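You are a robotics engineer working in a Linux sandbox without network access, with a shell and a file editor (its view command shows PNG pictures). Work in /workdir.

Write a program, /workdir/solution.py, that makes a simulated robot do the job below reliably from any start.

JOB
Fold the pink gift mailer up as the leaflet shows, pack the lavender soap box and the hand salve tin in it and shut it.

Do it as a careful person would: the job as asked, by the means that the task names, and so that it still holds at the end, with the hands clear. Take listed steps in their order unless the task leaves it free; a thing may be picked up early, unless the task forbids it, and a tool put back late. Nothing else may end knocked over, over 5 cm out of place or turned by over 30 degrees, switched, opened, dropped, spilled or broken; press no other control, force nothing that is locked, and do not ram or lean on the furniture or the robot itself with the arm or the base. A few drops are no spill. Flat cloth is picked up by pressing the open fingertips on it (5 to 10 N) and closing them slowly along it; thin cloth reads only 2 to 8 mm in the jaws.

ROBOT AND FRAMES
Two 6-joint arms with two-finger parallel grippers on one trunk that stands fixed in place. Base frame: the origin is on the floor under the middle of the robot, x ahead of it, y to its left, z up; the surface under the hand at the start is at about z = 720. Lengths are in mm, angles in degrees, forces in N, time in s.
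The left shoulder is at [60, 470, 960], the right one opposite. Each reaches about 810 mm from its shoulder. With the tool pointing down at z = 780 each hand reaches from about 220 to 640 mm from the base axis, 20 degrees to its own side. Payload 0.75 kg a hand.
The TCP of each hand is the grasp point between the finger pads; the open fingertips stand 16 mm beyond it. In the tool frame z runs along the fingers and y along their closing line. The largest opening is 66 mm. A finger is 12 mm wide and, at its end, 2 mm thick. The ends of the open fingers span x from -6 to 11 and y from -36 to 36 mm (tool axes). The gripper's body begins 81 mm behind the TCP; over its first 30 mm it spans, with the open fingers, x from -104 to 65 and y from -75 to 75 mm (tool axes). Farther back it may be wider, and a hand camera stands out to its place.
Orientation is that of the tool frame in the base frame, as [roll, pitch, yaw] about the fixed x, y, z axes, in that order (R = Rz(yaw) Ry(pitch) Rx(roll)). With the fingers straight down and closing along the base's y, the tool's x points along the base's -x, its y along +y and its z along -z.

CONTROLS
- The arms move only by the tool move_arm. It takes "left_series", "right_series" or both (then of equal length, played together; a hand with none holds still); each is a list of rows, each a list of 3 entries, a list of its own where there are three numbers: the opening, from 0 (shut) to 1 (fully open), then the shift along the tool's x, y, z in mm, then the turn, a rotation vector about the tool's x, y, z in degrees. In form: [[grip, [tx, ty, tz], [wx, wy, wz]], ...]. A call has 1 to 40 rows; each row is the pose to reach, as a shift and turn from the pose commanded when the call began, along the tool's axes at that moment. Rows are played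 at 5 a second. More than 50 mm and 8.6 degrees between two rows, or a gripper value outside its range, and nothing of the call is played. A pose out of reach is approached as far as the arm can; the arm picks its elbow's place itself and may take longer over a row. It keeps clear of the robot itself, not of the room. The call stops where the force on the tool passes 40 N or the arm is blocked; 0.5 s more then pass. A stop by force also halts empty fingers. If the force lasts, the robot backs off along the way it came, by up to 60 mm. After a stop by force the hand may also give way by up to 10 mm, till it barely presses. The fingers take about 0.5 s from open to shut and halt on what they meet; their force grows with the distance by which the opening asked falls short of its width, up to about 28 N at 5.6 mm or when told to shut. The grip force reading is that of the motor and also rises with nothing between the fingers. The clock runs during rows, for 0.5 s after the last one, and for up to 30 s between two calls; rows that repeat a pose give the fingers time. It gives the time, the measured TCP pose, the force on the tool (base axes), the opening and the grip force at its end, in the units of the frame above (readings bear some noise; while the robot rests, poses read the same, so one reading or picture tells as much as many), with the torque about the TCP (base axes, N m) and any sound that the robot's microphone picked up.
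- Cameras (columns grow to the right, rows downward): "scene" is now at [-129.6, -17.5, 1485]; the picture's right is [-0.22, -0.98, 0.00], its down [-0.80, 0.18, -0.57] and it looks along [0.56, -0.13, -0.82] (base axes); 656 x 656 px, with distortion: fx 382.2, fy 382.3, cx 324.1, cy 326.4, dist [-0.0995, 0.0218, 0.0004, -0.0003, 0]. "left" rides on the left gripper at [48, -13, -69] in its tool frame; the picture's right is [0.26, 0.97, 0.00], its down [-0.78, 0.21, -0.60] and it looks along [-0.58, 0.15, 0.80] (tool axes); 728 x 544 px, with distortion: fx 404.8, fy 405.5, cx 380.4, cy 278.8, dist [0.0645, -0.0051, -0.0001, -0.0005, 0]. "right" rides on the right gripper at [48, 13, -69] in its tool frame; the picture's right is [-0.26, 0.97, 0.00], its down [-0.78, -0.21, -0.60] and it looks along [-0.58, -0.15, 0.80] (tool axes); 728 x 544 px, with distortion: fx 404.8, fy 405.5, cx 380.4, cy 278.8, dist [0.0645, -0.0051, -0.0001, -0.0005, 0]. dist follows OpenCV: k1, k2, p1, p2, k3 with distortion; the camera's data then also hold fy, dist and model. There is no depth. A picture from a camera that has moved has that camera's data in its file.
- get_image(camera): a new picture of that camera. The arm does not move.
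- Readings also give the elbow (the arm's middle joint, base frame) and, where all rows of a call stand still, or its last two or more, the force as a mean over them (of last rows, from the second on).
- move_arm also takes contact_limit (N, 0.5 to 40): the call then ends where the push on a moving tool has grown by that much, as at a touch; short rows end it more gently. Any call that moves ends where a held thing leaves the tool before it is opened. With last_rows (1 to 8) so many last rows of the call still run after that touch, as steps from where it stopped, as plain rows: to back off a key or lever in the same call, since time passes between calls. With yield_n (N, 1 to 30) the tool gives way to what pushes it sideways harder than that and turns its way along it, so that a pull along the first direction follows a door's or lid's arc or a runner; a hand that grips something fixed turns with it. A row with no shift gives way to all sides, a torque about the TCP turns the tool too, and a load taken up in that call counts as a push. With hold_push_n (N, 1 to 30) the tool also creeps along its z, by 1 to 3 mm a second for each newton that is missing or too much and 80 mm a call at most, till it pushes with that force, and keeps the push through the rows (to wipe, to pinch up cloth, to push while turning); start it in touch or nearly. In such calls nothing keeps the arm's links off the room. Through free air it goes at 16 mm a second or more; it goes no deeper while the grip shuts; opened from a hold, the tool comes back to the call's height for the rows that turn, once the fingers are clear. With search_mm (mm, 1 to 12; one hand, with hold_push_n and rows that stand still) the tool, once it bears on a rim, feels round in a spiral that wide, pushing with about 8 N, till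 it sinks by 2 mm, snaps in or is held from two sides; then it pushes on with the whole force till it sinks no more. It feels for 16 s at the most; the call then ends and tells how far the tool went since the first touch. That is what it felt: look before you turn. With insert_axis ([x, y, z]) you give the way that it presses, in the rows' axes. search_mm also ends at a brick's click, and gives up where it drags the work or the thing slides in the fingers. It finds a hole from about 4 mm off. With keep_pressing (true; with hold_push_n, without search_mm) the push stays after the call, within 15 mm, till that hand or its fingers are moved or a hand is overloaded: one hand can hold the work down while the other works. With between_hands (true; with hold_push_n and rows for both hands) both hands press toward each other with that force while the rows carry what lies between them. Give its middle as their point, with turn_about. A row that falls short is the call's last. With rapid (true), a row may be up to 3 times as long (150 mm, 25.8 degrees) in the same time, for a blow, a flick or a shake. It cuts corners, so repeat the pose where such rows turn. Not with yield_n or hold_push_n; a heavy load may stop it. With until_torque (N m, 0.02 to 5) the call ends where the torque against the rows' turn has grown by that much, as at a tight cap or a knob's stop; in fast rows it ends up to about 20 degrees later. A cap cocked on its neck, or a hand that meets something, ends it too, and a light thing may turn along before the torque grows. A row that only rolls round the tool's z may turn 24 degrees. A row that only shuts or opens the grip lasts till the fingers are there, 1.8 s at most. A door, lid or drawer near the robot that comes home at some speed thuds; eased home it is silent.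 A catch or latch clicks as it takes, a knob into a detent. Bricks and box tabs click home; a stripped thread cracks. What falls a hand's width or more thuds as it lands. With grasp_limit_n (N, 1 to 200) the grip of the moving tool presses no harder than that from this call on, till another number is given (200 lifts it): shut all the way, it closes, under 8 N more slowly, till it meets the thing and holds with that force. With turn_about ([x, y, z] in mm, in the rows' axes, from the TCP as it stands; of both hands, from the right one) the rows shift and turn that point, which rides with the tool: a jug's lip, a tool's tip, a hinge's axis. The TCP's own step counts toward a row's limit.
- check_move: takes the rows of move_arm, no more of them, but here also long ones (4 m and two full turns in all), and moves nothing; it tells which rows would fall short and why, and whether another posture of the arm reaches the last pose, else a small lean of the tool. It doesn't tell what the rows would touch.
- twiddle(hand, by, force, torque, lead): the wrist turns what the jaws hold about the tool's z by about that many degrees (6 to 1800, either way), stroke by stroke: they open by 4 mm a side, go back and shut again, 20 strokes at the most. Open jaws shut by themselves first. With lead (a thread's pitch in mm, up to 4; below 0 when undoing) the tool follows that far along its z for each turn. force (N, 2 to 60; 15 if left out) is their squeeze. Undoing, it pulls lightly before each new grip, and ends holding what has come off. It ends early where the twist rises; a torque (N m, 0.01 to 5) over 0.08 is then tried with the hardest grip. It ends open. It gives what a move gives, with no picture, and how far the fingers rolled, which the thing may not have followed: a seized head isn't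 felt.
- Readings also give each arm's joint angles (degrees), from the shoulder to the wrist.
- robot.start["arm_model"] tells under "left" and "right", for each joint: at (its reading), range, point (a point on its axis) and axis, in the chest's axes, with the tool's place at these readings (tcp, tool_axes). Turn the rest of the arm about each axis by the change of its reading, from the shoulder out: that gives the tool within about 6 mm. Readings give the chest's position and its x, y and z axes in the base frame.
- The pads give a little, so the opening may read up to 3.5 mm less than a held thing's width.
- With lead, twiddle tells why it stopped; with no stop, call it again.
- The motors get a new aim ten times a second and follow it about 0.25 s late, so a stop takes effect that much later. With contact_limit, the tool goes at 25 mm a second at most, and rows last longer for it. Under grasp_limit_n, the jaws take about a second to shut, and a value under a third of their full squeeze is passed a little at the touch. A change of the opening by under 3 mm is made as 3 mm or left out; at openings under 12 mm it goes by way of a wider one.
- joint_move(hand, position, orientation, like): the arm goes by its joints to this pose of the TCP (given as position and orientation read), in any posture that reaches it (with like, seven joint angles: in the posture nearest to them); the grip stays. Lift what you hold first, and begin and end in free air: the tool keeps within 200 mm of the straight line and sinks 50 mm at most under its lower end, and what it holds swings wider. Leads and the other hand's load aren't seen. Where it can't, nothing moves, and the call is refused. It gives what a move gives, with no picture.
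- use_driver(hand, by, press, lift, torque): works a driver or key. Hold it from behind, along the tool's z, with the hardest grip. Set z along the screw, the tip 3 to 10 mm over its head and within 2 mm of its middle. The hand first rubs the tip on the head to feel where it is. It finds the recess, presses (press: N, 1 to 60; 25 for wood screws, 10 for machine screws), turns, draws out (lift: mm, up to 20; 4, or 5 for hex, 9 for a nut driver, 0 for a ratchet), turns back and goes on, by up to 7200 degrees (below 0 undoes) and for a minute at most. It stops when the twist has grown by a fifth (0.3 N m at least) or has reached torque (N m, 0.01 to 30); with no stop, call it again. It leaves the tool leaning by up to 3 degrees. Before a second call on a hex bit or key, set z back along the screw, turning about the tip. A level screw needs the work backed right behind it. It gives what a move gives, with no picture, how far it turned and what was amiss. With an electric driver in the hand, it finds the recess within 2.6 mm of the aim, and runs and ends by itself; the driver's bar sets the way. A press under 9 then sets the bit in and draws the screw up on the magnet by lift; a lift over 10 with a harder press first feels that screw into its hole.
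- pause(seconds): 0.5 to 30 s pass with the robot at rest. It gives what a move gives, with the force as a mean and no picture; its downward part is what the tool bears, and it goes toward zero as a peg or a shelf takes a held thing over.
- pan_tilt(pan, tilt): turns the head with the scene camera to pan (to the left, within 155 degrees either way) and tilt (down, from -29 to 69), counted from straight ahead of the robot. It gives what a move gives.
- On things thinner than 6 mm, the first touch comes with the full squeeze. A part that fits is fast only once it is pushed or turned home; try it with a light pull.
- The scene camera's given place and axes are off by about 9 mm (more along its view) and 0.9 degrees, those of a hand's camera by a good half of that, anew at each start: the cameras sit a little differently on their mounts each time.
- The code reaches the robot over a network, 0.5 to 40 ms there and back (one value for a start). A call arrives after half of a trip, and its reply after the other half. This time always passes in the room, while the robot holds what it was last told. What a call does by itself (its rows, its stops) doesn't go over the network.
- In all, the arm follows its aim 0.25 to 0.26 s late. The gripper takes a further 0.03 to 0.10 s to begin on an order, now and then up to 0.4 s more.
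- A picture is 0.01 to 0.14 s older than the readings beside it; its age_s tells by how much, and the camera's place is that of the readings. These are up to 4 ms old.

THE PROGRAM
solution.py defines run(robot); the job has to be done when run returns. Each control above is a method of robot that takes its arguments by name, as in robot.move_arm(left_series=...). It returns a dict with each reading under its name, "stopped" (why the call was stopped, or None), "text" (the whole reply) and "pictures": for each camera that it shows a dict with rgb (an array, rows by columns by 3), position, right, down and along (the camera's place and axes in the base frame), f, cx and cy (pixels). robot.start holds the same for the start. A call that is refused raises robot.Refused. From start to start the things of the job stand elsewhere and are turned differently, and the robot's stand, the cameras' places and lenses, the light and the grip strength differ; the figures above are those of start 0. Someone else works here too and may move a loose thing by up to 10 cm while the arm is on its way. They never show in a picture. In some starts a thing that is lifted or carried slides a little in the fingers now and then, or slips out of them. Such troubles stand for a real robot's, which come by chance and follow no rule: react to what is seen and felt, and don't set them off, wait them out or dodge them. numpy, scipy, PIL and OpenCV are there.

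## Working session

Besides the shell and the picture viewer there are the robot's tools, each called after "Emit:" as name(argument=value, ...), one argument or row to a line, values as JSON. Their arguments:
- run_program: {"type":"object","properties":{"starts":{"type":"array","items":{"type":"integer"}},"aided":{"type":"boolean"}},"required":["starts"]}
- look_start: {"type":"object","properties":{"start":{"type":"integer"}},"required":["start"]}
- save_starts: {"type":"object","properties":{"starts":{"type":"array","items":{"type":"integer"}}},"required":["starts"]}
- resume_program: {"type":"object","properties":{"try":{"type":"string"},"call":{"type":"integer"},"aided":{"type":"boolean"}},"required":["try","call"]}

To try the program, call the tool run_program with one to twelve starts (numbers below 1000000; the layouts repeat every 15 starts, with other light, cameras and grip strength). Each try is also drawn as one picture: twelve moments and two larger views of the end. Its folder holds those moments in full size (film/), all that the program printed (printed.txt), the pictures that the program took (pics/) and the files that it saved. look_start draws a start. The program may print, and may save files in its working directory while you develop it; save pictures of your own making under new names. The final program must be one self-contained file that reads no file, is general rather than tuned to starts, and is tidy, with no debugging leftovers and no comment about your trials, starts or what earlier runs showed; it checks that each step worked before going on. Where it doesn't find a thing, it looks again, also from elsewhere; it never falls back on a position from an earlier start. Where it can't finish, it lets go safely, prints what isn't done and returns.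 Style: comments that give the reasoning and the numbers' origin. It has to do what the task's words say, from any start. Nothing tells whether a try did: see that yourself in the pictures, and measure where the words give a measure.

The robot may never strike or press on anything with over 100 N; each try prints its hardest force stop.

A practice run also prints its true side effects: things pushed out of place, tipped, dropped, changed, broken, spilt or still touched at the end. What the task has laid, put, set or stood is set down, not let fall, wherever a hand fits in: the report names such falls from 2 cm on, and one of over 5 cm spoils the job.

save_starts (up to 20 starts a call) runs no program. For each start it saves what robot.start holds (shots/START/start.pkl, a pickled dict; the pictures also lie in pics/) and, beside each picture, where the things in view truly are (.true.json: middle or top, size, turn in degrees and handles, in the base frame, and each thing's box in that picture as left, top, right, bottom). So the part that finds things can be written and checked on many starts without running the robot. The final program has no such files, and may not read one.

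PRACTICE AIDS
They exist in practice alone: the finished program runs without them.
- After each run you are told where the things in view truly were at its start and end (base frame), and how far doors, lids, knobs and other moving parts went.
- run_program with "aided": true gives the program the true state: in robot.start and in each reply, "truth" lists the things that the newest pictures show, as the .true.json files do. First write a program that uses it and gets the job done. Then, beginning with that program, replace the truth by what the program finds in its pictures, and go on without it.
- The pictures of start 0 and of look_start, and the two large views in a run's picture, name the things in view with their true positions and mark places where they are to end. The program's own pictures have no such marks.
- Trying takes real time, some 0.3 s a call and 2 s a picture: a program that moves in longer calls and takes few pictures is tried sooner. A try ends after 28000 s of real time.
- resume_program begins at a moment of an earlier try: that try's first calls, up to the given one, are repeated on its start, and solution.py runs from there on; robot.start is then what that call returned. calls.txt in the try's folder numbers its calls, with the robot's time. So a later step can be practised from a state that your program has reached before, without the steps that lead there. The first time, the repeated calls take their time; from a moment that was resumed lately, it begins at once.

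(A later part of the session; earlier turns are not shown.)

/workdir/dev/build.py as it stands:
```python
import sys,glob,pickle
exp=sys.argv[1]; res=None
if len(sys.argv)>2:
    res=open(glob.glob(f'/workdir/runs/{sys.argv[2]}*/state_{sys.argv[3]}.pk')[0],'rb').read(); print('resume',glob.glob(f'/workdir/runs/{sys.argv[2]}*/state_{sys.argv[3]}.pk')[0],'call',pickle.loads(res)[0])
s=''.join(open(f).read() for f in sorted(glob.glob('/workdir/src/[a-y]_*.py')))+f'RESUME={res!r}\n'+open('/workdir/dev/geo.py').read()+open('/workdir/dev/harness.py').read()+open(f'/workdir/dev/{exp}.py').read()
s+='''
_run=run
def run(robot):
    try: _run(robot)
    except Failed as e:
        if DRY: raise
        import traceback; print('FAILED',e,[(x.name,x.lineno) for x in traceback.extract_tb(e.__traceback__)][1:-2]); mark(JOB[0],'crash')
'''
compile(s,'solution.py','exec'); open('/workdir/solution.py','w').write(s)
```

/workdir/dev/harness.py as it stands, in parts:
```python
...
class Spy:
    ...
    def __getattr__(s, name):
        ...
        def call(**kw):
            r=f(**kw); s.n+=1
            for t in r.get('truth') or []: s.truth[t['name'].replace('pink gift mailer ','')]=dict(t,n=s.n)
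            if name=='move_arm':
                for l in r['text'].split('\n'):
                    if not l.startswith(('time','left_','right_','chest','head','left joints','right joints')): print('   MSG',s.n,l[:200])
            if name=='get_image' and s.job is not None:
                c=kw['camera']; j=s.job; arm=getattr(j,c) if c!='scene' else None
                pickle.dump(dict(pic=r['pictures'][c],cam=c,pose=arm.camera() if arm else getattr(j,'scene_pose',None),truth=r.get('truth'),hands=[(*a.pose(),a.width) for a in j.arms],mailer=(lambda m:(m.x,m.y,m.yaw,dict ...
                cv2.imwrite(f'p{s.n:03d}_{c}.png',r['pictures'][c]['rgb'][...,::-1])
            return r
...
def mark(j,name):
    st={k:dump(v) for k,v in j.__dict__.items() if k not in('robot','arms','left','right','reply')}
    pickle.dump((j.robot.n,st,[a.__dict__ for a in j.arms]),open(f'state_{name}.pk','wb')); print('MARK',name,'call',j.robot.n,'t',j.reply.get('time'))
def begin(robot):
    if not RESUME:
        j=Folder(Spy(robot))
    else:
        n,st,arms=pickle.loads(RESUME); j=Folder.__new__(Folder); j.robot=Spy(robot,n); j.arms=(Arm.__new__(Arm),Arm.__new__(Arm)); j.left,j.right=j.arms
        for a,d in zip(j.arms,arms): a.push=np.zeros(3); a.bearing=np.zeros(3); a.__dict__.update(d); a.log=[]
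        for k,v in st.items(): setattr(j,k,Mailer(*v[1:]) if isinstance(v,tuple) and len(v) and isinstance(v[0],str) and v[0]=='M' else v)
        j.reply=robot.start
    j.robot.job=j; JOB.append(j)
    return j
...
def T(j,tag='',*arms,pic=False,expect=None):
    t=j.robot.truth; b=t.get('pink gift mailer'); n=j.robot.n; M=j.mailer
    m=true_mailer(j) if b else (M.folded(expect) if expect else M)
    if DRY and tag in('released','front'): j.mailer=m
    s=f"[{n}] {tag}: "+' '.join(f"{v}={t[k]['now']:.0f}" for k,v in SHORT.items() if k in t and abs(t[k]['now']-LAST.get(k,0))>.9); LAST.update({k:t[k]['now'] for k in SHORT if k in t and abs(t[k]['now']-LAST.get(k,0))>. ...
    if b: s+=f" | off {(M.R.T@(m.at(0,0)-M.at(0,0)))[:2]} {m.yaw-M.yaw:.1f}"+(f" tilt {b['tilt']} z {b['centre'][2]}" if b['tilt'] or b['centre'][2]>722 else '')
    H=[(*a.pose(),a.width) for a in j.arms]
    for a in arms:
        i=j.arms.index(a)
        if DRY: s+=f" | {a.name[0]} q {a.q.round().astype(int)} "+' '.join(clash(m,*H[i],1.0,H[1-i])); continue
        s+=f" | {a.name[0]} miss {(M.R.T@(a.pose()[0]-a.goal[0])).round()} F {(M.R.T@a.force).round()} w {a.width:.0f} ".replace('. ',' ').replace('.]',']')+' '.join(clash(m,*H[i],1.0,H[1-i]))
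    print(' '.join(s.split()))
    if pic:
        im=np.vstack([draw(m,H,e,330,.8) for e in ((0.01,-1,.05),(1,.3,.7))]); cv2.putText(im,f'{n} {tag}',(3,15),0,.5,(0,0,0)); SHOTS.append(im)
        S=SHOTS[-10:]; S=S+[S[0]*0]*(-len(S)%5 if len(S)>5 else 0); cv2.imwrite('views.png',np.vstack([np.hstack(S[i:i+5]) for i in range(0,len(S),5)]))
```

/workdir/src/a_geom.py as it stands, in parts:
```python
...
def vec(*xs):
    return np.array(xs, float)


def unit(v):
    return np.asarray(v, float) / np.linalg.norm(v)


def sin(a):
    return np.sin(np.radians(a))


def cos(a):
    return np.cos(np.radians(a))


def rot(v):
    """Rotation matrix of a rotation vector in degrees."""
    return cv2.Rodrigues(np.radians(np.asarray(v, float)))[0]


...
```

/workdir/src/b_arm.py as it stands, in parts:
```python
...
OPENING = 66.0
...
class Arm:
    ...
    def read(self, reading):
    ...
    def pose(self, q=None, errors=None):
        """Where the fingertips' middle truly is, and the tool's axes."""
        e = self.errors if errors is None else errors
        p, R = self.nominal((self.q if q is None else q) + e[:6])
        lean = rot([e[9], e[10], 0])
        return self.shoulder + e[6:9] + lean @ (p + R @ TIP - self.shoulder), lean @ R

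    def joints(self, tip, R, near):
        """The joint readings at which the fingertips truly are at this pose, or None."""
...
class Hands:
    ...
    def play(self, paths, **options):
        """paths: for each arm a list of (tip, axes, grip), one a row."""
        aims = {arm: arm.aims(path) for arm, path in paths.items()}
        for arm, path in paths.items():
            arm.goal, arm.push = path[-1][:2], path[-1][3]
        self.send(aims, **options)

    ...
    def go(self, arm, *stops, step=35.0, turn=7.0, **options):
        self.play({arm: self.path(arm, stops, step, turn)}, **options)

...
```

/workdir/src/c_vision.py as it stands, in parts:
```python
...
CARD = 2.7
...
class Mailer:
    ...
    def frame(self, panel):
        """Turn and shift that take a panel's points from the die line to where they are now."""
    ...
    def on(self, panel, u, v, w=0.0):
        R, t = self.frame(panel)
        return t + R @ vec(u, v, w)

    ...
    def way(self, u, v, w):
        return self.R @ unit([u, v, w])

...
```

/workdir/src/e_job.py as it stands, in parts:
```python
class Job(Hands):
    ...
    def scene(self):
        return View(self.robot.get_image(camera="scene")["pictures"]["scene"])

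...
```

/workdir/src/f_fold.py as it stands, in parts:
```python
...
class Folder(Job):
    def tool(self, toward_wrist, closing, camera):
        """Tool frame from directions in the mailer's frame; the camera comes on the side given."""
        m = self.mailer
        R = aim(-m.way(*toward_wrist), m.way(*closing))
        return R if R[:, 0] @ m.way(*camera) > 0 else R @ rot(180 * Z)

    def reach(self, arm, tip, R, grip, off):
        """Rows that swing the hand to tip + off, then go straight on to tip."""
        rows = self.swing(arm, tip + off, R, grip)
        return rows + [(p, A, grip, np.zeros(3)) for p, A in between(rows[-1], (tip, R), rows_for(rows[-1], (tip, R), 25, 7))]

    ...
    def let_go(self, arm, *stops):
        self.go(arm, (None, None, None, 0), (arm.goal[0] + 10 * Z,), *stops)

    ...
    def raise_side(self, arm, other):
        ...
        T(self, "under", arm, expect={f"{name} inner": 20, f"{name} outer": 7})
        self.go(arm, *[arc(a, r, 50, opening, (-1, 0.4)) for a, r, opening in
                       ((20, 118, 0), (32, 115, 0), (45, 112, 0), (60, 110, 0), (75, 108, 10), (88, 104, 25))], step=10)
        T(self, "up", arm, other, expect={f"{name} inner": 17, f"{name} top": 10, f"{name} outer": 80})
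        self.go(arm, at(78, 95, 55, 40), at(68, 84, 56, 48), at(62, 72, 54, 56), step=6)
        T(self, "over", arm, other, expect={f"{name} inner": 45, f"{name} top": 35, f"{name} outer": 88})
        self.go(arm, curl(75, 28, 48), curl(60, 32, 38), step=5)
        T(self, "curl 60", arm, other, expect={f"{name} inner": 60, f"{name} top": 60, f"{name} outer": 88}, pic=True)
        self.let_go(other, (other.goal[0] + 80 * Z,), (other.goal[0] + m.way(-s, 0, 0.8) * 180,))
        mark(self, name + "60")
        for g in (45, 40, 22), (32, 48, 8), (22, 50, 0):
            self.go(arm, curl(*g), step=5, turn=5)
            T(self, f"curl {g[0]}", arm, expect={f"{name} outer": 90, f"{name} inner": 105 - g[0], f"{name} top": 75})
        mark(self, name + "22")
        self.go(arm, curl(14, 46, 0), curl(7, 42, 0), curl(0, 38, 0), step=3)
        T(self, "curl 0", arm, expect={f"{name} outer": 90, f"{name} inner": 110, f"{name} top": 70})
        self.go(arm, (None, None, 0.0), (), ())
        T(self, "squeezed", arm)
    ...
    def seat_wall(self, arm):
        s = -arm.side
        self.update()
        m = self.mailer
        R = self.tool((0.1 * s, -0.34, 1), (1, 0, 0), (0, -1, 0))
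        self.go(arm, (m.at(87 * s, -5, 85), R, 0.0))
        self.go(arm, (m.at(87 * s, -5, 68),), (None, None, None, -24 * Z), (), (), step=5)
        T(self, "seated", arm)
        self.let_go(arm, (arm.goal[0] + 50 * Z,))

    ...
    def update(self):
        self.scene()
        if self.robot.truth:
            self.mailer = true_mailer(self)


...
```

```bash
cd /workdir; python3 - <<'EOF'
s=open('src/f_fold.py').read()
s=s.replace('''        self.let_go(other, (other.goal[0] + 80 * Z,), (other.goal[0] + m.way(-s, 0, 0.8) * 180,))
        mark(self, name + "60")''','''        self.go(other, (None, None, 0.35 if arm is self.left else None, 0), (other.goal[0] + 80 * Z,),
                (other.goal[0] + m.way(-s, 0, 0.8) * 180,))
        mark(self, name + "60")''')
s=s.replace("(None, None, None, -24 * Z), (), (), step=5)","(None, None, None, -18 * Z), (), (), step=5)")
open('src/f_fold.py','w').write(s)
EOF
cat > dev/e24.py <<'EOF'
def run(robot):
    j=begin(robot)
    j.raise_side(j.left,j.right); mark(j,'left')
EOF
python3 dev/build.py e24 052 leftsq && python3 dev/dry.py -q
```

```text
resume /workdir/runs/052_start5/state_leftsq.pk call 181
MARK left60 call 187 t 19.2
MARK left22 call 190 t 22.700000000000003
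MARK left call 199 t 36.300000000000004
dry ok, time 36
```

Emit:
resume_program(
  try="runs/052_start5",
  call=181,
  aided=true,
)

```text
start 5: the program ran to its end; ended at 424 s after 20 calls; force stops 0; side effects: none; picture: runs/053_start5/film.png
truly, at the start (base frame, mm): pink gift mailer middle [302.0, -43.0, 721.0], turned -125.0 degrees; lavender soap box middle [311.0, -372.0, 733.0], turned -88.0 degrees; pink gift mailer inside top [306.0, -45.0, 723.0], turned -125.0 degrees; hand salve tin middle [404.0, -375.0, 732.0], turned -92.0 degrees; pink gift mailer left outer wall middle [374.0, 59.0, 721.0], turned to -0.0 degrees (shut 90.0, open 0.0); pink gift mailer back wall middle [376.0, -95.0, 721.0], turned to -0.0 degrees (shut 90.0, open 0.0); pink gift mailer left back ear middle [442.0, 1.0, 721.0], turned to 0.0 degrees (shut 90.0, open 0.0); pink gift mailer left wall top middle [394.0, 88.0, 721.0], turned to 0.0 degrees (shut 90.0, open 0.0); pink gift mailer front wall middle [229.0, 9.0, 721.0], turned to 0.0 degrees (shut 90.0, open 0.0); pink gift mailer left front ear middle [296.0, 103.0, 721.0], turned to -0.0 degrees (shut 90.0, open 0.0); pink gift mailer left inner wall middle [414.0, 116.0, 721.0], turned to 0.0 degrees (shut 90.0, open 0.0); pink gift mailer left lid wing middle [510.0, -61.0, 721.0], turned to 0.0 degrees (shut 90.0, open 0.0); pink gift mailer lid middle [449.0, -146.0, 721.0], turned to -0.0 degrees (shut 90.0, open 0.0); pink gift mailer right outer wall middle [230.0, -145.0, 721.0], turned to -0.0 degrees (shut 90.0, open 0.0); pink gift mailer right back ear middle [308.0, -189.0, 721.0], turned to 0.0 degrees (shut 90.0, open 0.0); outer shower door middle [168.0, -645.0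, 944.0], slid to 0.0 (shut 0.0, open 580.0)
truly, at the end (base frame, mm): pink gift mailer middle [404.0, 20.0, 721.0], turned -89.0 degrees; lavender soap box middle [311.0, -372.0, 733.0], turned -88.0 degrees; pink gift mailer inside top [408.0, 20.0, 723.0], turned -89.0 degrees; hand salve tin middle [404.0, -375.0, 732.0], turned -92.0 degrees; pink gift mailer left lid wing middle [463.0, 126.0, 843.0], turned to 0.9 degrees (shut 90.0, open 0.0); pink gift mailer left wall top middle [403.0, 110.0, 784.0], turned to 92.6 degrees (shut 90.0, open 0.0); pink gift mailer left inner wall middle [403.0, 106.0, 753.0], turned to 86.8 degrees (shut 90.0, open 0.0); pink gift mailer left outer wall middle [403.0, 113.0, 753.0], turned to 89.6 degrees (shut 90.0, open 0.0); pink gift mailer left front ear middle [371.0, 110.0, 751.0], turned to 89.5 degrees (shut 90.0, open 0.0); pink gift mailer left back ear middle [436.0, 110.0, 752.0], turned to 89.5 degrees (shut 90.0, open 0.0); pink gift mailer lid middle [464.0, 20.0, 842.0], turned to 0.2 degrees (shut 90.0, open 0.0); pink gift mailer tuck flap middle [465.0, 20.0, 927.0], turned to -0.0 degrees (shut 90.0, open 0.0); pink gift mailer front wall middle [345.0, 19.0, 753.0], turned to 90.4 degrees (shut 90.0, open 0.0); pink gift mailer back wall middle [463.0, 20.0, 753.0], turned to 89.4 degrees (shut 90.0, open 0.0); pink gift mailer right lid wing middle [465.0, -85.0, 843.0], turned to 1.2 degrees (shut 90.0, open 0.0); pink gift mailer right wall top middle [405.0, -70.0, 784.0], turned to 92.8 degrees (shut 90.0, open 0.0)
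truly, parts that move: pink gift mailer left outer wall turns from 90 (shut) to 0 (open) degrees: -0 at the start, -0 to 90.4 on the way, 89.6 at the end; pink gift mailer back wall turns from 90 (shut) to 0 (open) degrees: -0 at the start, -0 to 89.4 on the way, 89.4 at the end; pink gift mailer left back ear turns from 90 (shut) to 0 (open) degrees: 0 at the start, 0 to 90 on the way, 89.5 at the end; pink gift mailer left wall top turns from 90 (shut) to 0 (open) degrees: 0 at the start, -0.4 to 98.3 on the way, 92.6 at the end; pink gift mailer front wall turns from 90 (shut) to 0 (open) degrees: 0 at the start, 0 to 90.6 on the way, 90.4 at the end; pink gift mailer left front ear turns from 90 (shut) to 0 (open) degrees: -0 at the start, -0 to 90 on the way, 89.5 at the end; pink gift mailer left inner wall turns from 90 (shut) to 0 (open) degrees: 0 at the start, 0 to 100.2 on the way, 86.8 at the end; pink gift mailer left lid wing turns from 90 (shut) to 0 (open) degrees: 0 at the start, 0 to 1.4 on the way, 0.9 at the end
[183] under: F=91 B=89 lid=1 rfe=90 lfe=85 rO=90 rT=94 rI=86 lT=6 lI=20 rW=1 | off [0.6 0.2] 0.4 | l miss [-2 1 -2] F [-3 3 -1] w 0 f-/left inner:-1
[184] up: lfe=89 lbe=89 lO=81 lW=1 | off [0.6 0.2] 0.4 | l miss [ 1 1 -4] F [-3 -3 3] w 25 f-/left inner:1 | r miss [ 1 -2 -2] F [ 3 -2 7] w 8 d405/tuck:-0 f-/right outer:-0 f+/right top:0 f-/right top:1 f+/right inner:-1
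[185] over: lO=89 lT=59 lI=31 | off [0.6 0.4] 0.6 | l miss [ 0 2 -2] F [-1 -2 5] w 57 f+/left outer:0 f-/left inner:1 | r miss [ 1 -2 -2] F [ 4 -3 7] w 8 d405/tuck:0 f-/right outer:-0 f+/right top:0 f-/right top:1 f+/right inner:-1
[186] curl 60: lfe=90 lbe=90 lO=90 lT=98 lI=24 | off [0.8 1. ] 0.4 | l miss [ 1 3 -2] F [-1 -0 -0] w 47 f-/left inner:0 d405/left wing:-6 | r miss [ 1 -1 -2] F [ 4 -3 8] w 8 d405/tuck:0 f-/right outer:-0 f+/right top:0 f-/right top:1 f+/right inner:-1
MARK left60 call 187 t 402.4
[188] curl 45: rT=93 lO=89 lI=40 | off [ 9.8 -3.2] -5.5 | l miss [3 4 2] F [-1 -1 2] w 41 f-/left inner:0
[189] curl 32: lI=51 | off [ 5.8 -3.8] -5.8 | l miss [ 3 0 -3] F [-1 -1 2] w 39 d405/tuck:0 f-/left inner:-0
[190] curl 22: lI=61 | off [ 5.3 -2.9] -5.4 | l miss [ 3 1 -2] F [-3 -1 3] w 28 f-/front:-0 f+/left outer:0 f+/left top:0 f-/left inner:0
MARK left22 call 190 t 406.6
   MSG 191 stopped in row 8 (left hand): the held thing left the tool; the commanded pose is now the measured one
[193] curl 0: lO=90 lT=80 lI=99 | off [-0.1 3.2] -1.0 | l miss [ 0 -1 -1] F [4 1 0] w 10 f+/left outer:-0 f+/left top:1 f-/left inner:0
[194] squeezed: | off [-0.1 3.3] -0.8 | l miss [-0 -1 -0] F [ 4 2 -0] w 8 f+/left outer:-1 f+/left top:0 f-/left inner:-0
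[196] slid: lid=0 lT=81 | off [-0.9 2.3] -0.1 | l miss [-1 -2 -3] F [ 0 -1 8] w 9 f-/front:-2 f+/left outer:-0 f-/left inner:-0
[197] rolled: lI=98 | off [-1.9 2.3] -0.1 | l miss [ 1 -0 2] F [ 0 -1 -2] w 20
[200] seated: lT=92 lI=87 | off [0.5 0.8] 0.0 tilt 1 z 723.0 | l miss [-1 1 0] F [ 2 2 17] w 0 d405/tuck:-1 f+/left top:0 f-/left top:0 f+/left inner:1 f-/left inner:1
MARK left call 201 t 423.9
```

```bash
cd /workdir; sed -n 186,202p runs/053_start5/calls.txt | cut -c1-200; grep -c heard runs/053_start5/calls.txt runs/050_start5/calls.txt
```

```text
186 399.2 s move_arm
187 402.4 s move_arm
188 403.7 s move_arm
189 405.4 s move_arm
190 406.6 s move_arm
191 409.1 s move_arm
192 409.9 s joint_move
193 411.1 s move_arm
194 412.9 s move_arm
195 414.0 s move_arm
196 416.0 s move_arm
197 418.6 s move_arm
198 418.6 s get_image
199 419.8 s move_arm
200 422.1 s move_arm
201 423.9 s move_arm
runs/053_start5/calls.txt:0
runs/050_start5/calls.txt:0
```

View /workdir/runs/053_start5/film.png

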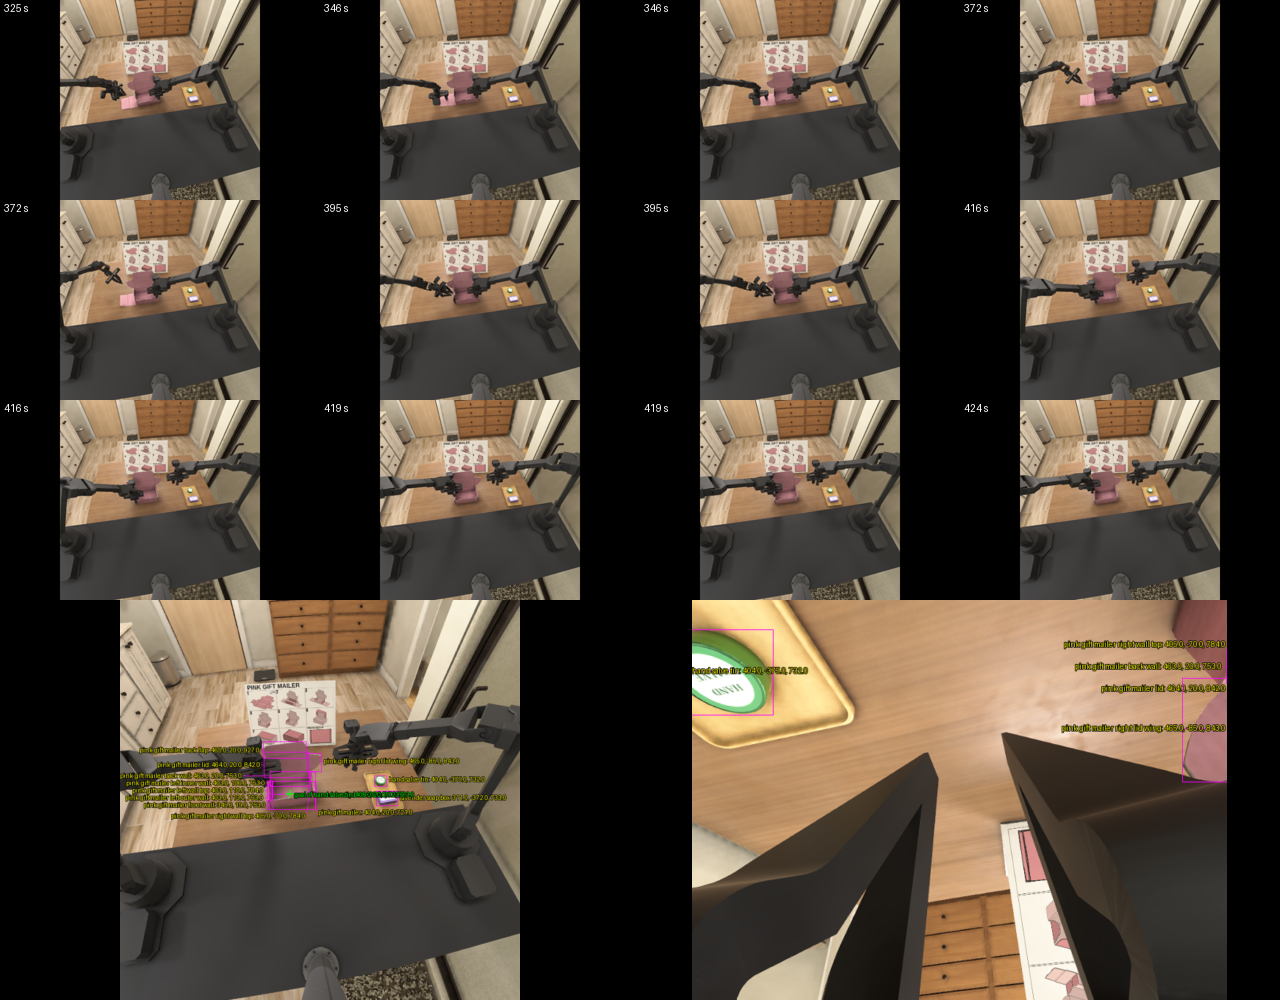

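```bash
cd /workdir; cat > src/g_pack.py <<'EOF'
class Packer(Folder):
    def pack(self, name, u):
        arm, m = self.right, self.mailer
        centre, yaw = self.find(name)
        placing = self.tool((0, -sin(20), cos(20)), (1, 0, 0), (0, -1, 0))
        turn = 0 if yaw is None else (yaw - m.yaw + 180) % 180 - 90
        turn = turn if turn < 30 else turn - 180
        R = rot(turn * Z) @ placing
        tip = vec(*centre[:2], centre[2] + 6) + 8 * R[:, 2] * vec(1, 1, 0)
        self.play({arm: self.reach(arm, tip, R, 1.0, 70 * Z)})
        T(self, "at", arm)
        self.go(arm, (None, None, 0.0), (), (), (), grasp_limit_n=8)
        T(self, "gripped", arm)
        height = arm.pose()[0][2] - centre[2]
        spot = m.at(u, -2, CARD + height)
        self.go(arm, (tip + 25 * Z,), (m.at(190, -10, 45 + height), placing), (m.at(150, -10, 85 + height),),
                (spot + 82 * Z,), step=25)
        T(self, "over", arm)
        self.go(arm, (spot + 8 * Z,), step=15)
        self.go(arm, (spot, None, None, -2 * Z), (), step=3)
        T(self, "down", arm, pic=True)
        self.go(arm, (None, None, (arm.width + 7) / OPENING, 0), (spot + 85 * Z,), step=15, grasp_limit_n=200)
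        T(self, "packed", arm)

    def pinch_lid(self, arm):
        s, m = -arm.side, self.mailer
        R = self.tool((s * cos(15), 0, sin(15)), (0, 1, 0), (0, 0, -1))
        self.play({arm: self.reach(arm, m.on("lid", 55 * s, 180, CARD / 2), R, 0.5, -100 * R[:, 2])})
        self.go(arm, (None, None, 0.0), (), ())

    def sweep(self, arm, panel, crease, out, R, off):
        """Fold a flap of the held lid right over with one finger, and squeeze it against the other."""
        m = self.mailer
        A, t = m.frame("lid")
        hinge, o, n = t + A @ vec(*crease, CARD / 2), A @ vec(*out, 0), A[:, 2]
        def at(a, r, opening, force=1.0):
            normal = n * cos(a) - o * sin(a)
            tip = hinge + r * (o * cos(a) + n * sin(a)) - np.interp(a, (0, 45, 90), (7, 4, 2)) * normal
            return tip - n * opening / 2, R, opening / OPENING, force * normal
        start = at(-12, 42, 20, 0)
        self.play({arm: self.reach(arm, *start[:3], off)})
        for stage in (((0, 42, 20), (20, 42, 36), (40, 42, 46), (60, 40, 54)), ((80, 38, 56), (100, 38, 56), (120, 38, 48)),
                      ((140, 38, 34), (160, 38, 18))):
            self.go(arm, *[at(*k) for k in stage], step=10)
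            T(self, f"{panel} {stage[-1][0]}", arm, expect={panel: stage[-1][0]}, pic=True)
        self.go(arm, (hinge - 38 * o + n * CARD / 2, None, 0.0, 0), (), ())
        T(self, f"{panel} squeezed", arm, expect={panel: 178})
        return lambda: self.go(arm, (*at(130, 42, 50, 0),), at(100, 45, 60, 0), at(75, 48, 62, 0), (at(75, 48, 62)[0] + 0.7 * off,), step=12)

    def fold_flaps(self):
        m, right, left = self.mailer, self.right, self.left
        def beside(arm):
            return self.tool((-arm.side * cos(15), 0, sin(15)), (0, 1, 0), (0, 0, -1))
        self.pinch_lid(left)
        T(self, "pinched", left)
        R = self.tool((0.6, 0, 0.8), (0, 1, 0), (-1, 0, 0))
        self.sweep(right, "tuck", (25, 236.6), (0, 1), R, m.way(1, 0, 0.6) * 90)()
        self.update()
        T(self, "tuck left", right, expect={"tuck": 94})
        mark(self, "tuck")
        release = self.sweep(right, "right wing", (81.7, 190), (1, 0), beside(right), m.way(1, 0, 0.2) * 50)
        self.go(left, (None, None, 0.5), (left.goal[0] - 110 * left.goal[1][:, 2],))
        self.sweep(left, "left wing", (-81.7, 190), (-1, 0), beside(left), m.way(-1, 0, 0.2) * 50)()
        release()
        self.update()
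        T(self, "flaps", right, left, expect={"tuck": 94, "left wing": 94, "right wing": 94}, pic=True)

    def find(self, name):
        self.scene()
        t = self.robot.truth.get(name) or {"centre": (311, -372), "yaw": -88} if "soap" in name else self.robot.truth.get(name) or {"centre": (404, -375)}
        return vec(*(t["centre"][:2] + self.toff[:2]), 724), t["yaw"] if "soap" in name else None


EOF
sed -i 's/j=Folder(Spy(robot))/j=Packer(Spy(robot))/; s/j=Folder.__new__(Folder)/j=Packer.__new__(Packer)/' dev/harness.py
python3 - <<'EOF'
s=open('/workdir/dev/harness.py').read()
s=s.replace("            if name=='move_arm':\n","            if name!='move_arm' and 'heard' in r['text']: print('   MSG',s.n,name,[l for l in r['text'].split('\\n') if 'heard' in l])\n            if name=='move_arm':\n")
s=s.replace("if DRY and tag in('released','front'): j.mailer=m","if DRY and tag in('released','front','tuck left','flaps'): j.mailer=m")
open('/workdir/dev/harness.py','w').write(s)
EOF
cat > dev/e25.py <<'EOF'
def run(robot):
    j=begin(robot)
    j.go(j.left,(j.left.goal[0]+vec(0,150,30),))
    j.update(); print(j.toff)
    j.pack('lavender soap box',-30); j.update(); print(j.robot.truth.get('lavender soap box'))
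    j.pack('hand salve tin',30); j.go(j.right,(j.right.goal[0]+vec(0,-220,30),)); j.update(); print(j.robot.truth.get('lavender soap box'),j.robot.truth.get('hand salve tin'));  mark(j,'packed')
    j.fold_flaps(); mark(j,'flaps')
EOF
python3 dev/build.py e25 053 left && python3 dev/dry.py
```

```text
resume /workdir/runs/053_start5/state_left.pk call 201
[-0.5 -1.3 -0.3]
[205] at: | r q [ 35 24 132 -30 37 145]
[206] gripped: | r q [ 35 24 132 -30 37 145]
[207] over: | r q [ 63 60 40 -20 72 66]
[209] down: | r q [ 63 67 41 -22 64 69] d405/lid:-3 d405/tuck:-1
[210] packed: | r q [ 63 59 39 -20 72 66]
None
[213] at: | r q [ 20 24 134 -62 7 77]
[214] gripped: | r q [ 20 24 134 -62 7 77]
[215] over: | r q [ 60 45 67 -22 58 68]
[217] down: | r q [ 60 54 68 -25 50 72] d405/lid:-3 d405/tuck:-1
[218] packed: | r q [ 60 45 67 -22 59 68]
None None
MARK packed call 220 t 34.0
[222] pinched: | l q [ 26 45 95 96 62 -140] f+/lid:-1 f-/lid:-1 f+/left wing:-0 f-/left wing:-0
[224] tuck 60: | r q [ 41 37 67 32 55 115] f-/tuck:-1
[225] tuck 120: | r q [ 41 39 72 35 49 110] f-/tuck:-1
[226] tuck 160: | r q [ 41 41 72 36 48 108] f-/tuck:-0
[227] tuck squeezed: | r q [ 40 42 71 36 48 108] f+/lid:-3 f-/lid:0 f+/tuck:-1 f-/tuck:-1 f+/right wing:1
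[229] tuck left: | r q [ 36 27 79 34 55 109]
MARK tuck call 229 t 58.0
[231] right wing 60: | r q [ 25 42 99 97 62 -141] f+/right wing:0
[232] right wing 120: | r q [ 30 44 95 100 59 -139] f+/right wing:0
[233] right wing 160: | r q [ 31 45 92 100 57 -137] f+/right wing:0
[234] right wing squeezed: | r q [ 31 46 90 100 57 -136] f+/lid:-0 f-/lid:-3 f+/right wing:-1 f-/right wing:-1
[237] left wing 60: | l q [ 21 41 102 93 66 -142] f-/left wing:0
[238] left wing 120: | l q [ 26 42 99 96 63 -141] f-/left wing:-0
[239] left wing 160: | l q [ 28 44 96 97 62 -139] f-/left wing:0
[240] left wing squeezed: | l q [ 28 44 94 96 61 -138] f+/lid:-3 f-/lid:-0 f+/left wing:-1 f-/left wing:-1
[243] flaps: | r q [ 22 39 104 96 64 -143] | l q [ 18 38 106 91 68 -144]
MARK flaps call 243 t 90.10000000000002
dry ok, time 90
```

```bash
cd /workdir; python3 - <<'EOF'
s=open('src/g_pack.py').read()
a=s.index("        turn = 0 if yaw"); b=s.index("        self.play({arm: self.reach(arm, tip, R, 1.0, 70")
s=s[:a]+'''        def ease(R):
            q = arm.joints(centre, R, 1)
            return -np.inf if q is None else min(q[4], 40) - 0.1 * np.abs(q - arm.joints(m.at(u, 0, 90), placing, 1)).sum()
        turns = range(0, 360, 30) if yaw is None else (yaw - m.yaw - 90, yaw - m.yaw + 90)
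        R = max((rot(turn * Z) @ placing for turn in turns), key=ease)
        tip = centre + 6 * Z + 8 * R[:, 2] * vec(1, 1, 0)
'''+s[b:]
s=s.replace("spot = m.at(u, -2, CARD + height)","spot = m.at(u, -5, CARD + height)")
open('src/g_pack.py','w').write(s)
EOF
python3 dev/build.py e25 053 left && python3 dev/dry.py | head -12
```

```text
resume /workdir/runs/053_start5/state_left.pk call 201
[-0.5 -1.3 -0.3]
[205] at: | r q [ 35 24 132 -30 37 145]
[206] gripped: | r q [ 35 24 132 -30 37 145]
[207] over: | r q [ 63 59 41 -21 71 66]
[209] down: | r q [ 63 66 42 -22 63 69] d405/lid:-2 d405/tuck:-0
[210] packed: | r q [ 63 59 40 -21 72 66]
None
[213] at: | r q [ 26 32 113 -27 46 134]
[214] gripped: | r q [ 26 32 113 -27 46 134]
[215] over: | r q [ 61 45 68 -22 58 68]
[217] down: | r q [ 60 53 69 -25 49 72] d405/lid:-2 d405/tuck:-0
[218] packed: | r q [ 61 45 68 -22 58 68]
```

Emit:
resume_program(
  try="runs/053_start5",
  call=201,
  aided=true,
)

```text
start 5: the program ran to its end; ended at 522 s after 42 calls; force stops 0; side effects: none; picture: runs/054_start5/film.png
truly, at the start (base frame, mm): pink gift mailer middle [302.0, -43.0, 721.0], turned -125.0 degrees; lavender soap box middle [311.0, -372.0, 733.0], turned -88.0 degrees; pink gift mailer inside top [306.0, -45.0, 723.0], turned -125.0 degrees; hand salve tin middle [404.0, -375.0, 732.0], turned -92.0 degrees; pink gift mailer left outer wall middle [374.0, 59.0, 721.0], turned to -0.0 degrees (shut 90.0, open 0.0); pink gift mailer back wall middle [376.0, -95.0, 721.0], turned to -0.0 degrees (shut 90.0, open 0.0); pink gift mailer left back ear middle [442.0, 1.0, 721.0], turned to 0.0 degrees (shut 90.0, open 0.0); pink gift mailer left wall top middle [394.0, 88.0, 721.0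], turned to 0.0 degrees (shut 90.0, open 0.0); pink gift mailer front wall middle [229.0, 9.0, 721.0], turned to 0.0 degrees (shut 90.0, open 0.0); pink gift mailer left front ear middle [296.0, 103.0, 721.0], turned to -0.0 degrees (shut 90.0, open 0.0); pink gift mailer left inner wall middle [414.0, 116.0, 721.0], turned to 0.0 degrees (shut 90.0, open 0.0); pink gift mailer left lid wing middle [510.0, -61.0, 721.0], turned to 0.0 degrees (shut 90.0, open 0.0); pink gift mailer lid middle [449.0, -146.0, 721.0], turned to -0.0 degrees (shut 90.0, open 0.0); pink gift mailer right outer wall middle [230.0, -145.0, 721.0], turned to -0.0 degrees (shut 90.0, open 0.0); pink gift mailer right back ear middle [308.0, -189.0, 721.0], turned to 0.0 degrees (shut 90.0, open 0.0); outer shower door middle [168.0, -645.0, 944.0], slid to 0.0 (shut 0.0, open 580.0)
truly, at the end (base frame, mm): pink gift mailer middle [407.0, -32.0, 721.0], turned -80.0 degrees; lavender soap box middle [395.0, -3.0, 732.0], turned 10.0 degrees; pink gift mailer inside top [411.0, -31.0, 723.0], turned -80.0 degrees; hand salve tin middle [387.0, -57.0, 731.0], turned -1.0 degrees; pink gift mailer left lid wing middle [448.0, 82.0, 843.0], turned to 1.3 degrees (shut 90.0, open 0.0); pink gift mailer right lid wing middle [486.0, -125.0, 843.0], turned to -1.5 degrees (shut 90.0, open 0.0); pink gift mailer right wall top middle [422.0, -121.0, 784.0], turned to 92.5 degrees (shut 90.0, open 0.0); pink gift mailer left wall top middle [391.0, 57.0, 784.0], turned to 92.4 degrees (shut 90.0, open 0.0); pink gift mailer right outer wall middle [423.0, -124.0, 753.0], turned to 89.6 degrees (shut 90.0, open 0.0); pink gift mailer right inner wall middle [422.0, -117.0, 753.0], turned to 86.8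 degrees (shut 90.0, open 0.0); pink gift mailer left back ear middle [423.0, 62.0, 752.0], turned to 89.5 degrees (shut 90.0, open 0.0); pink gift mailer left outer wall middle [390.0, 60.0, 753.0], turned to 89.6 degrees (shut 90.0, open 0.0); pink gift mailer left inner wall middle [392.0, 53.0, 753.0], turned to 87.0 degrees (shut 90.0, open 0.0); pink gift mailer left front ear middle [359.0, 51.0, 752.0], turned to 89.5 degrees (shut 90.0, open 0.0); pink gift mailer lid middle [467.0, -21.0, 842.0], turned to -1.3 degrees (shut 90.0, open 0.0); pink gift mailer tuck flap middle [458.0, -23.0, 925.0], turned to 23.0 degrees (shut 90.0, open 0.0)
truly, parts that move: pink gift mailer left outer wall turns from 90 (shut) to 0 (open) degrees: -0 at the start, -0 to 90.4 on the way, 89.6 at the end; pink gift mailer back wall turns from 90 (shut) to 0 (open) degrees: -0 at the start, -0 to 91.1 on the way, 90.5 at the end; pink gift mailer left back ear turns from 90 (shut) to 0 (open) degrees: 0 at the start, 0 to 90 on the way, 89.5 at the end; pink gift mailer left wall top turns from 90 (shut) to 0 (open) degrees: 0 at the start, -0.4 to 98.3 on the way, 92.4 at the end; pink gift mailer front wall turns from 90 (shut) to 0 (open) degrees: 0 at the start, 0 to 90.6 on the way, 89.5 at the end; pink gift mailer left front ear turns from 90 (shut) to 0 (open) degrees: -0 at the start, -0 to 90 on the way, 89.5 at the end; pink gift mailer left inner wall turns from 90 (shut) to 0 (open) degrees: 0 at the start, 0 to 100.2 on the way, 87 at the end; pink gift mailer left lid wing turns from 90 (shut) to 0 (open) degrees: 0 at the start, 0 to 1.4 on the way, 1.3 at the end
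0, 732.0], 'size': [75.0, 50.0, 19.0], 'yaw': 0.0, 'tilt': 0, 'foot_top_z': [723.0, 742.0], 'n': 211}
[213] at: lid=-1 | off [16. 21.9] 10.6 | r miss [-1 -0 -3] F [ 1 -1 2] w 66
[214] gripped: | off [16. 21.9] 10.6 | r miss [-1 2 -3] F [-0 -2 3] w 48
[215] over: rW=-2 | off [16. 21.9] 10.6 | r miss [-3 -3 -6] F [ 5 -3 0] w 48
[217] down: F=89 | off [13.6 18.3] 6.6 | r miss [-11 5 18] F [ 9 -5 21] w 48 f-/front:-6
[218] packed: | off [16.2 15.5] 6.9 | r miss [-4 -1 -3] F [-0 1 -2] w 55
{'name': 'lavender soap box', 'centre': [411.0, 40.0, 732.0], 'size': [75.0, 50.0, 19.0], 'yaw': 7.0, 'tilt': 0, 'foot_top_z': [723.0, 742.0], 'n': 220} {'name': 'hand salve tin', 'centre': [399.0, -2.0, 743.0], 'size': [49.0, 49.0, 17.0], 'yaw': 0.0, 'tilt': 32, 'foot_top_z': [721.0, 764.0], 'n': 220}
MARK packed call 220 t 461.8
[222] pinched: | off [0.2 2.2] -0.6 | l miss [0 2 1] F [-2 -3 2] w 2 f+/lid:-1 f-/lid:0 f+/left wing:-0
[224] tuck 60: lid=3 tuck=30 | off [ 1.8 -2.5] -3.7 | r miss [2 6 5] F [-2 6 4] w 54 f-/tuck:0
[225] tuck 120: B=90 lid=5 tuck=36 | off [ 1.8 -1.9] -3.6 | r miss [ 2 17 22] F [ 1 4 17] w 47 f-/lid:-0 f-/tuck:-1
[226] tuck 160: lid=-0 tuck=47 | off [-0.9 -1. ] -2.1 tilt 1 z 723.0 | r miss [-3 17 40] F [ 8 -7 22] w 19
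[227] tuck squeezed: lid=3 tuck=48 | off [-3. 1.1] -0.4 tilt 6 z 727.0 | r miss [-7 12 42] F [ 8 -8 23] w 0
[229] tuck left: lid=-1 tuck=31 | off [0. 0.] 0.0 tilt 4 z 726.0 | r miss [-21 -16 -37] F [-25 15 -12] w 60 f-/tuck:-5
MARK tuck call 229 t 487.4
[231] right wing 60: tuck=23 | off [-32.5 37.8] 7.7 tilt 1 z 723.0 | r miss [-5 -4 -4] F [-1 4 -3] w 53
[232] right wing 120: | off [-32.5 37.9] 7.7 tilt 1 z 723.0 | r miss [-3 0 -4] F [ 2 -3 1] w 47
[233] right wing 160: | off [-32.5 37.9] 7.7 tilt 1 z 723.0 | r miss [ 1 3 -6] F [ 2 -2 1] w 19
[234] right wing squeezed: | off [-32.5 37.9] 7.7 tilt 1 z 723.0 | r miss [-1 0 -6] F [ 2 -4 2] w 0
[237] left wing 60: lid=2 | off [-28.9 31.7] 9.8 | l miss [ 3 -2 -0] F [ 0 3 -3] w 54 f+/lid:-1
[238] left wing 120: lW=1 | off [-19.6 29.8] 7.9 | l miss [-0 3 -0] F [-3 -3 3] w 48 f+/lid:-4 rail/left wing:-7 cube/left wing:-1
[239] left wing 160: | off [ 2.3 17.4] 7.7 | l miss [-5 6 1] F [-4 -2 2] w 18 f+/lid:1
[240] left wing squeezed: lid=-1 rW=-5 | off [ 2.3 12.9] 6.2 | l miss [-7 9 1] F [-6 -3 4] w 3 f+/lid:-1 f-/lid:-1 f-/left wing:-4
[243] flaps: B=89 rW=-2 | off [0. 0.] 0.0 | r miss [-1 -0 -4] F [-2 2 -3] w 63 | l miss [-0 -2 -0] F [ 2 3 -2] w 60 f+/left wing:-4
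MARK flaps call 243 t 521.7
```

```bash
cd /workdir; head -12 runs/054_start5/printed.txt | cut -c1-260; ls runs/054_start5 runs/054_start5/film
```

```text
[-0.5 -1.3 -0.3]
[205] at: F=90 B=89 rfe=90 lfe=90 lbe=90 rO=90 rT=93 rI=86 lO=90 lT=93 lI=87 rW=1 | off [0.3 0. ] -0.0 | r miss [-1 -3 -2] F [ 1 -2 2] w 65
[206] gripped: | off [0.3 0. ] -0.0 | r miss [-2 -1 -3] F [-0 -1 0] w 50
[207] over: | off [0.3 0. ] -0.0 | r miss [-3 -3 -7] F [ 7 -3 -0] w 50
[209] down: | off [-1.6 1. ] -0.1 | r miss [-5 -0 -0] F [ 7 -5 7] w 50 f+/floor:1 f-/floor:1 f+/front:0 f-/front:-0 d405/lid:-0 f+/left front ear:-1 f+/left top:-4 f+/left inner:-4
[210] packed: | off [-3.5 0.1] -1.1 | r miss [-4 -2 -2] F [-1 -0 -2] w 57
{'name': 'lavender soap box', 'centre': [399.0, 55.0, 732.0], 'size': [75.0, 50.0, 19.0], 'yaw': 0.0, 'tilt': 0, 'foot_top_z': [723.0, 742.0], 'n': 211}
[213] at: lid=-1 | off [16. 21.9] 10.6 | r miss [-1 -0 -3] F [ 1 -1 2] w 66
[214] gripped: | off [16. 21.9] 10.6 | r miss [-1 2 -3] F [-0 -2 3] w 48
[215] over: rW=-2 | off [16. 21.9] 10.6 | r miss [-3 -3 -6] F [ 5 -3 0] w 48
[217] down: F=89 | off [13.6 18.3] 6.6 | r miss [-11 5 18] F [ 9 -5 21] w 48 f-/front:-6
[218] packed: | off [16.2 15.5] 6.9 | r miss [-4 -1 -3] F [-0 1 -2] w 55
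runs/054_start5:
calls.txt
film
film.png
p203_scene.pkl
p203_scene.png
p204_scene.pkl
p204_scene.png
p211_scene.pkl
p211_scene.png
p212_scene.pkl
p212_scene.png
p220_scene.pkl
p220_scene.png
p229_scene.pkl
p229_scene.png
p243_scene.pkl
p243_scene.png
pics
printed.txt
solution.py
state_flaps.pk
state_packed.pk
state_tuck.pk
views.png

runs/054_start5/film:
00_379s.png
01_402s.png
02_424s.png
03_425s.png
04_425s.png
05_443s.png
06_462s.png
07_487s.png
08_487s.png
09_514s.png
10_522s.png
11_522s.png
```

View /workdir/runs/054_start5/film.png

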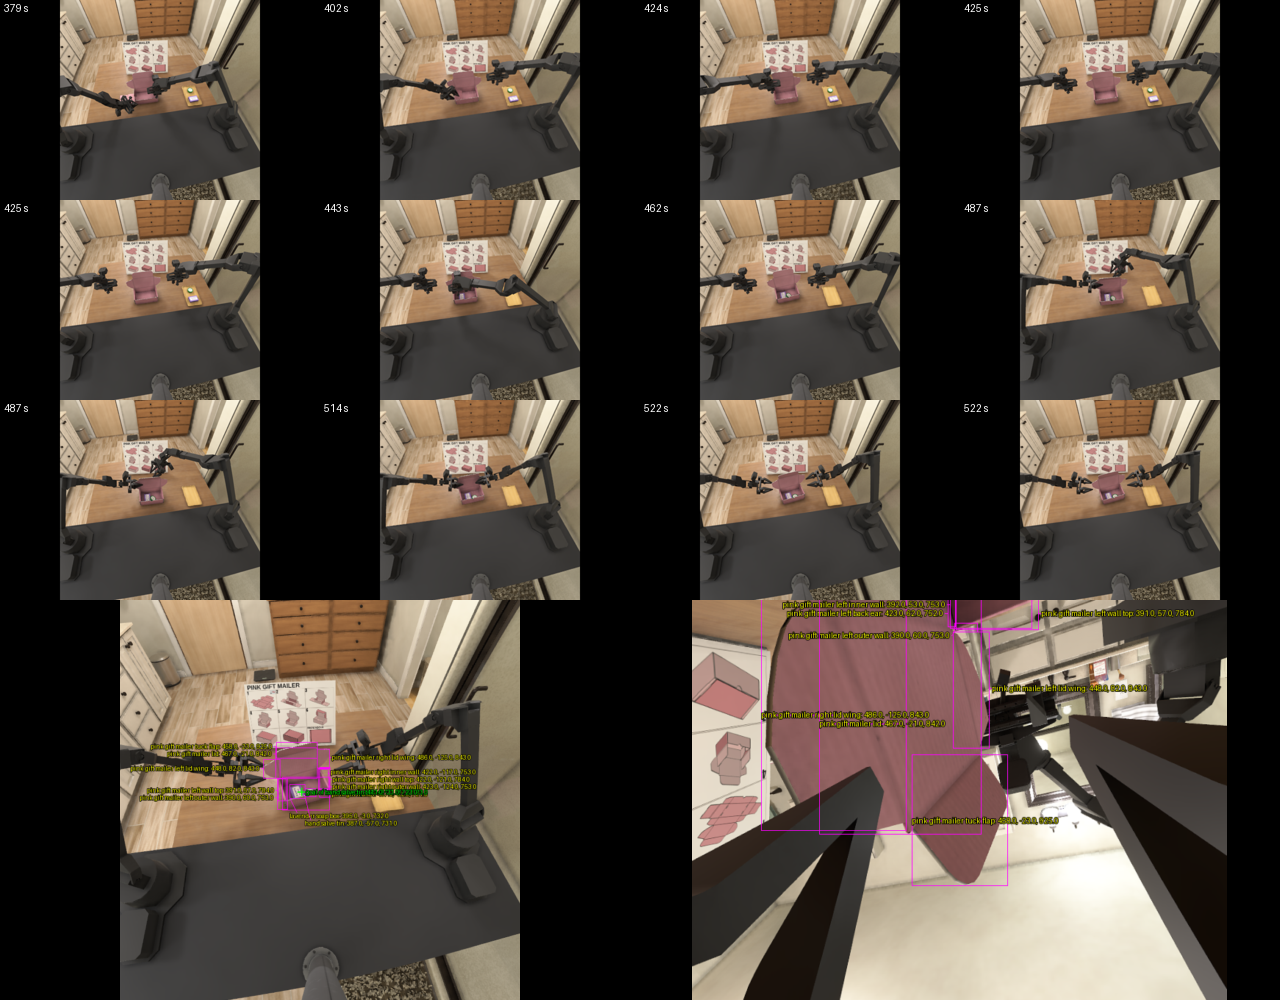

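```bash
cd /workdir; python3 - <<'EOF'
s=open('src/g_pack.py').read()
s=s.replace('''        self.go(arm, (None, None, (arm.width + 7) / OPENING, 0), (spot + 85 * Z,), step=15, grasp_limit_n=200)
''','''        spot = arm.pose()[0] - m.way(np.sign(u), 0, 0) * 2
        self.go(arm, (spot, None, (arm.width + 7) / OPENING, 0), (spot + 85 * Z,), step=15, grasp_limit_n=200)
        self.go(arm, (m.at(240, -30, 120),))
''')
a=s.index("    def pinch_lid"); b=s.index("    def fold_flaps")
s=s[:a]+'''    def pinch_lid(self, arm):
        s, m = -arm.side, self.mailer
        R = self.tool((s * cos(15), 0, sin(15)), (0, 1, 0), (0, 0, -1))
        self.play({arm: self.reach(arm, m.on("lid", 50 * s, 166, CARD / 2), R, 0.5, -100 * R[:, 2])})
        self.go(arm, (None, None, 0.0), (), (None, None, None, -8 * Z))

    def sweep(self, arm, panel, crease, out, R, off):
        """Fold a flap of the held lid right over with one finger, and squeeze it against the other."""
        m = self.mailer
        A, t = m.frame("lid")
        hinge, o, n = t + A @ vec(*crease, CARD / 2), A @ vec(*out, 0), A[:, 2]
        def at(along, ahead, opening, force=1.0):
            normal = unit(n * along - o * ahead)
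            return hinge + along * o + (ahead - opening / 2) * n, R, opening / OPENING, force * normal
        self.play({arm: self.reach(arm, *at(33, -22, 10)[:3], off)})
        for a, stage in ((45, ((33, 0, 25), (33, 18, 42), (30, 36, 58))), (90, ((18, 46, 64), (2, 48, 64))),
                         (150, ((-20, 43, 56), (-35, 26, 34)))):
            self.go(arm, *[at(*k) for k in stage], step=10)
            T(self, f"{panel} {a}", arm, expect={panel: a}, pic=True)
        self.go(arm, (hinge - 36 * o + n * CARD / 2, None, 0.0, 0), (), ())
        T(self, f"{panel} squeezed", arm, expect={panel: 178})
        def release():
            self.go(arm, at(-33, 30, 45, 0), at(-15, 47, 64, 0), at(10, 48, 64, 0), at(30, 45, 64, 0), step=12)
            self.go(arm, (arm.goal[0] + off,))
        return release

'''+s[b:]
s=s.replace('''self.tool((0.6, 0, 0.8), (0, 1, 0), (-1, 0, 0))
        self.sweep(right, "tuck", (25, 236.6)''','''self.tool((0.7, 0, 0.7), (0, 1, 0), (-1, 0, 0))
        self.sweep(right, "tuck", (0, 236.6)''')
s=s.replace("m.way(1, 0, 0.6) * 90)()","m.way(1, 0, 0.3) * 130)()")
s=s.replace("m.way(1, 0, 0.2) * 50)","m.way(1, 0, 0.2) * 60)").replace("m.way(-1, 0, 0.2) * 50)","m.way(-1, 0, 0.2) * 60)")
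s=s.replace("        self.go(left, (None, None, 0.5), (left.goal[0]","        self.go(right, (None, None, None, -8 * Z))\n        self.go(left, (None, None, None, 0), (None, None, 0.5), (left.goal[0]")
open('src/g_pack.py','w').write(s)
EOF
sed -i "s/box',-30)/box',-26)/; s/tin',30); j.go(j.right,(j.right.goal\[0\]+vec(0,-220,30),));/tin',31);/" dev/e25.py
python3 dev/build.py e25 053 left && python3 dev/dry.py | tail -n +12
```

```text
resume /workdir/runs/053_start5/state_left.pk call 201
[220] packed: | r q [ 47 12 119 -26 37 63]
None None
MARK packed call 221 t 38.099999999999994
[223] pinched: | l q [ 27 47 94 97 62 -141] f+/lid:-1 f-/lid:-1 f+/left wing:-0 f-/left wing:-0 rail/left wing:-2
[225] tuck 45: | r q [ 41 38 68 42 50 108] f-/tuck:-5
[226] tuck 90: | r q [ 42 38 73 45 46 103] f-/tuck:-1
[227] tuck 150: | r q [41 42 73 48 44 99]
[228] tuck squeezed: | r q [40 43 71 48 44 99] f+/lid:-3 f-/lid:-0 f+/tuck:-2 f-/tuck:-1
[231] tuck left: | r q [29 21 90 47 55 94]
MARK tuck call 231 t 63.599999999999994
[233] right wing 45: | r q [ 24 41 100 97 63 -141] f+/right wing:-3
[234] right wing 90: | r q [ 28 42 99 100 60 -141] f+/right wing:-0
[235] right wing 150: | r q [ 31 45 92 101 57 -138]
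[236] right wing squeezed: | r q [ 31 46 90 100 57 -136] f+/lid:-0 f-/lid:-3 f+/right wing:-1 f-/right wing:-1
[240] left wing 45: | l q [ 20 40 103 92 67 -143] f-/left wing:-3
[241] left wing 90: | l q [ 24 41 102 95 65 -143] f-/left wing:-0
[242] left wing 150: | l q [ 28 43 97 97 61 -140]
[243] left wing squeezed: | l q [ 28 44 94 96 61 -138] f+/lid:-3 f-/lid:-0 f+/left wing:-1 f-/left wing:-1
[248] flaps: | r q [ 17 37 107 92 68 -143] | l q [ 12 36 108 86 72 -144]
MARK flaps call 248 t 96.80000000000001
dry ok, time 97
```

```bash
cd /workdir; sed -i 's/m.on("lid", 50 \* s, 166/m.on("lid", 54 * s, 166/' src/g_pack.py; python3 dev/build.py e25 053 left
```

```text
resume /workdir/runs/053_start5/state_left.pk call 201
```

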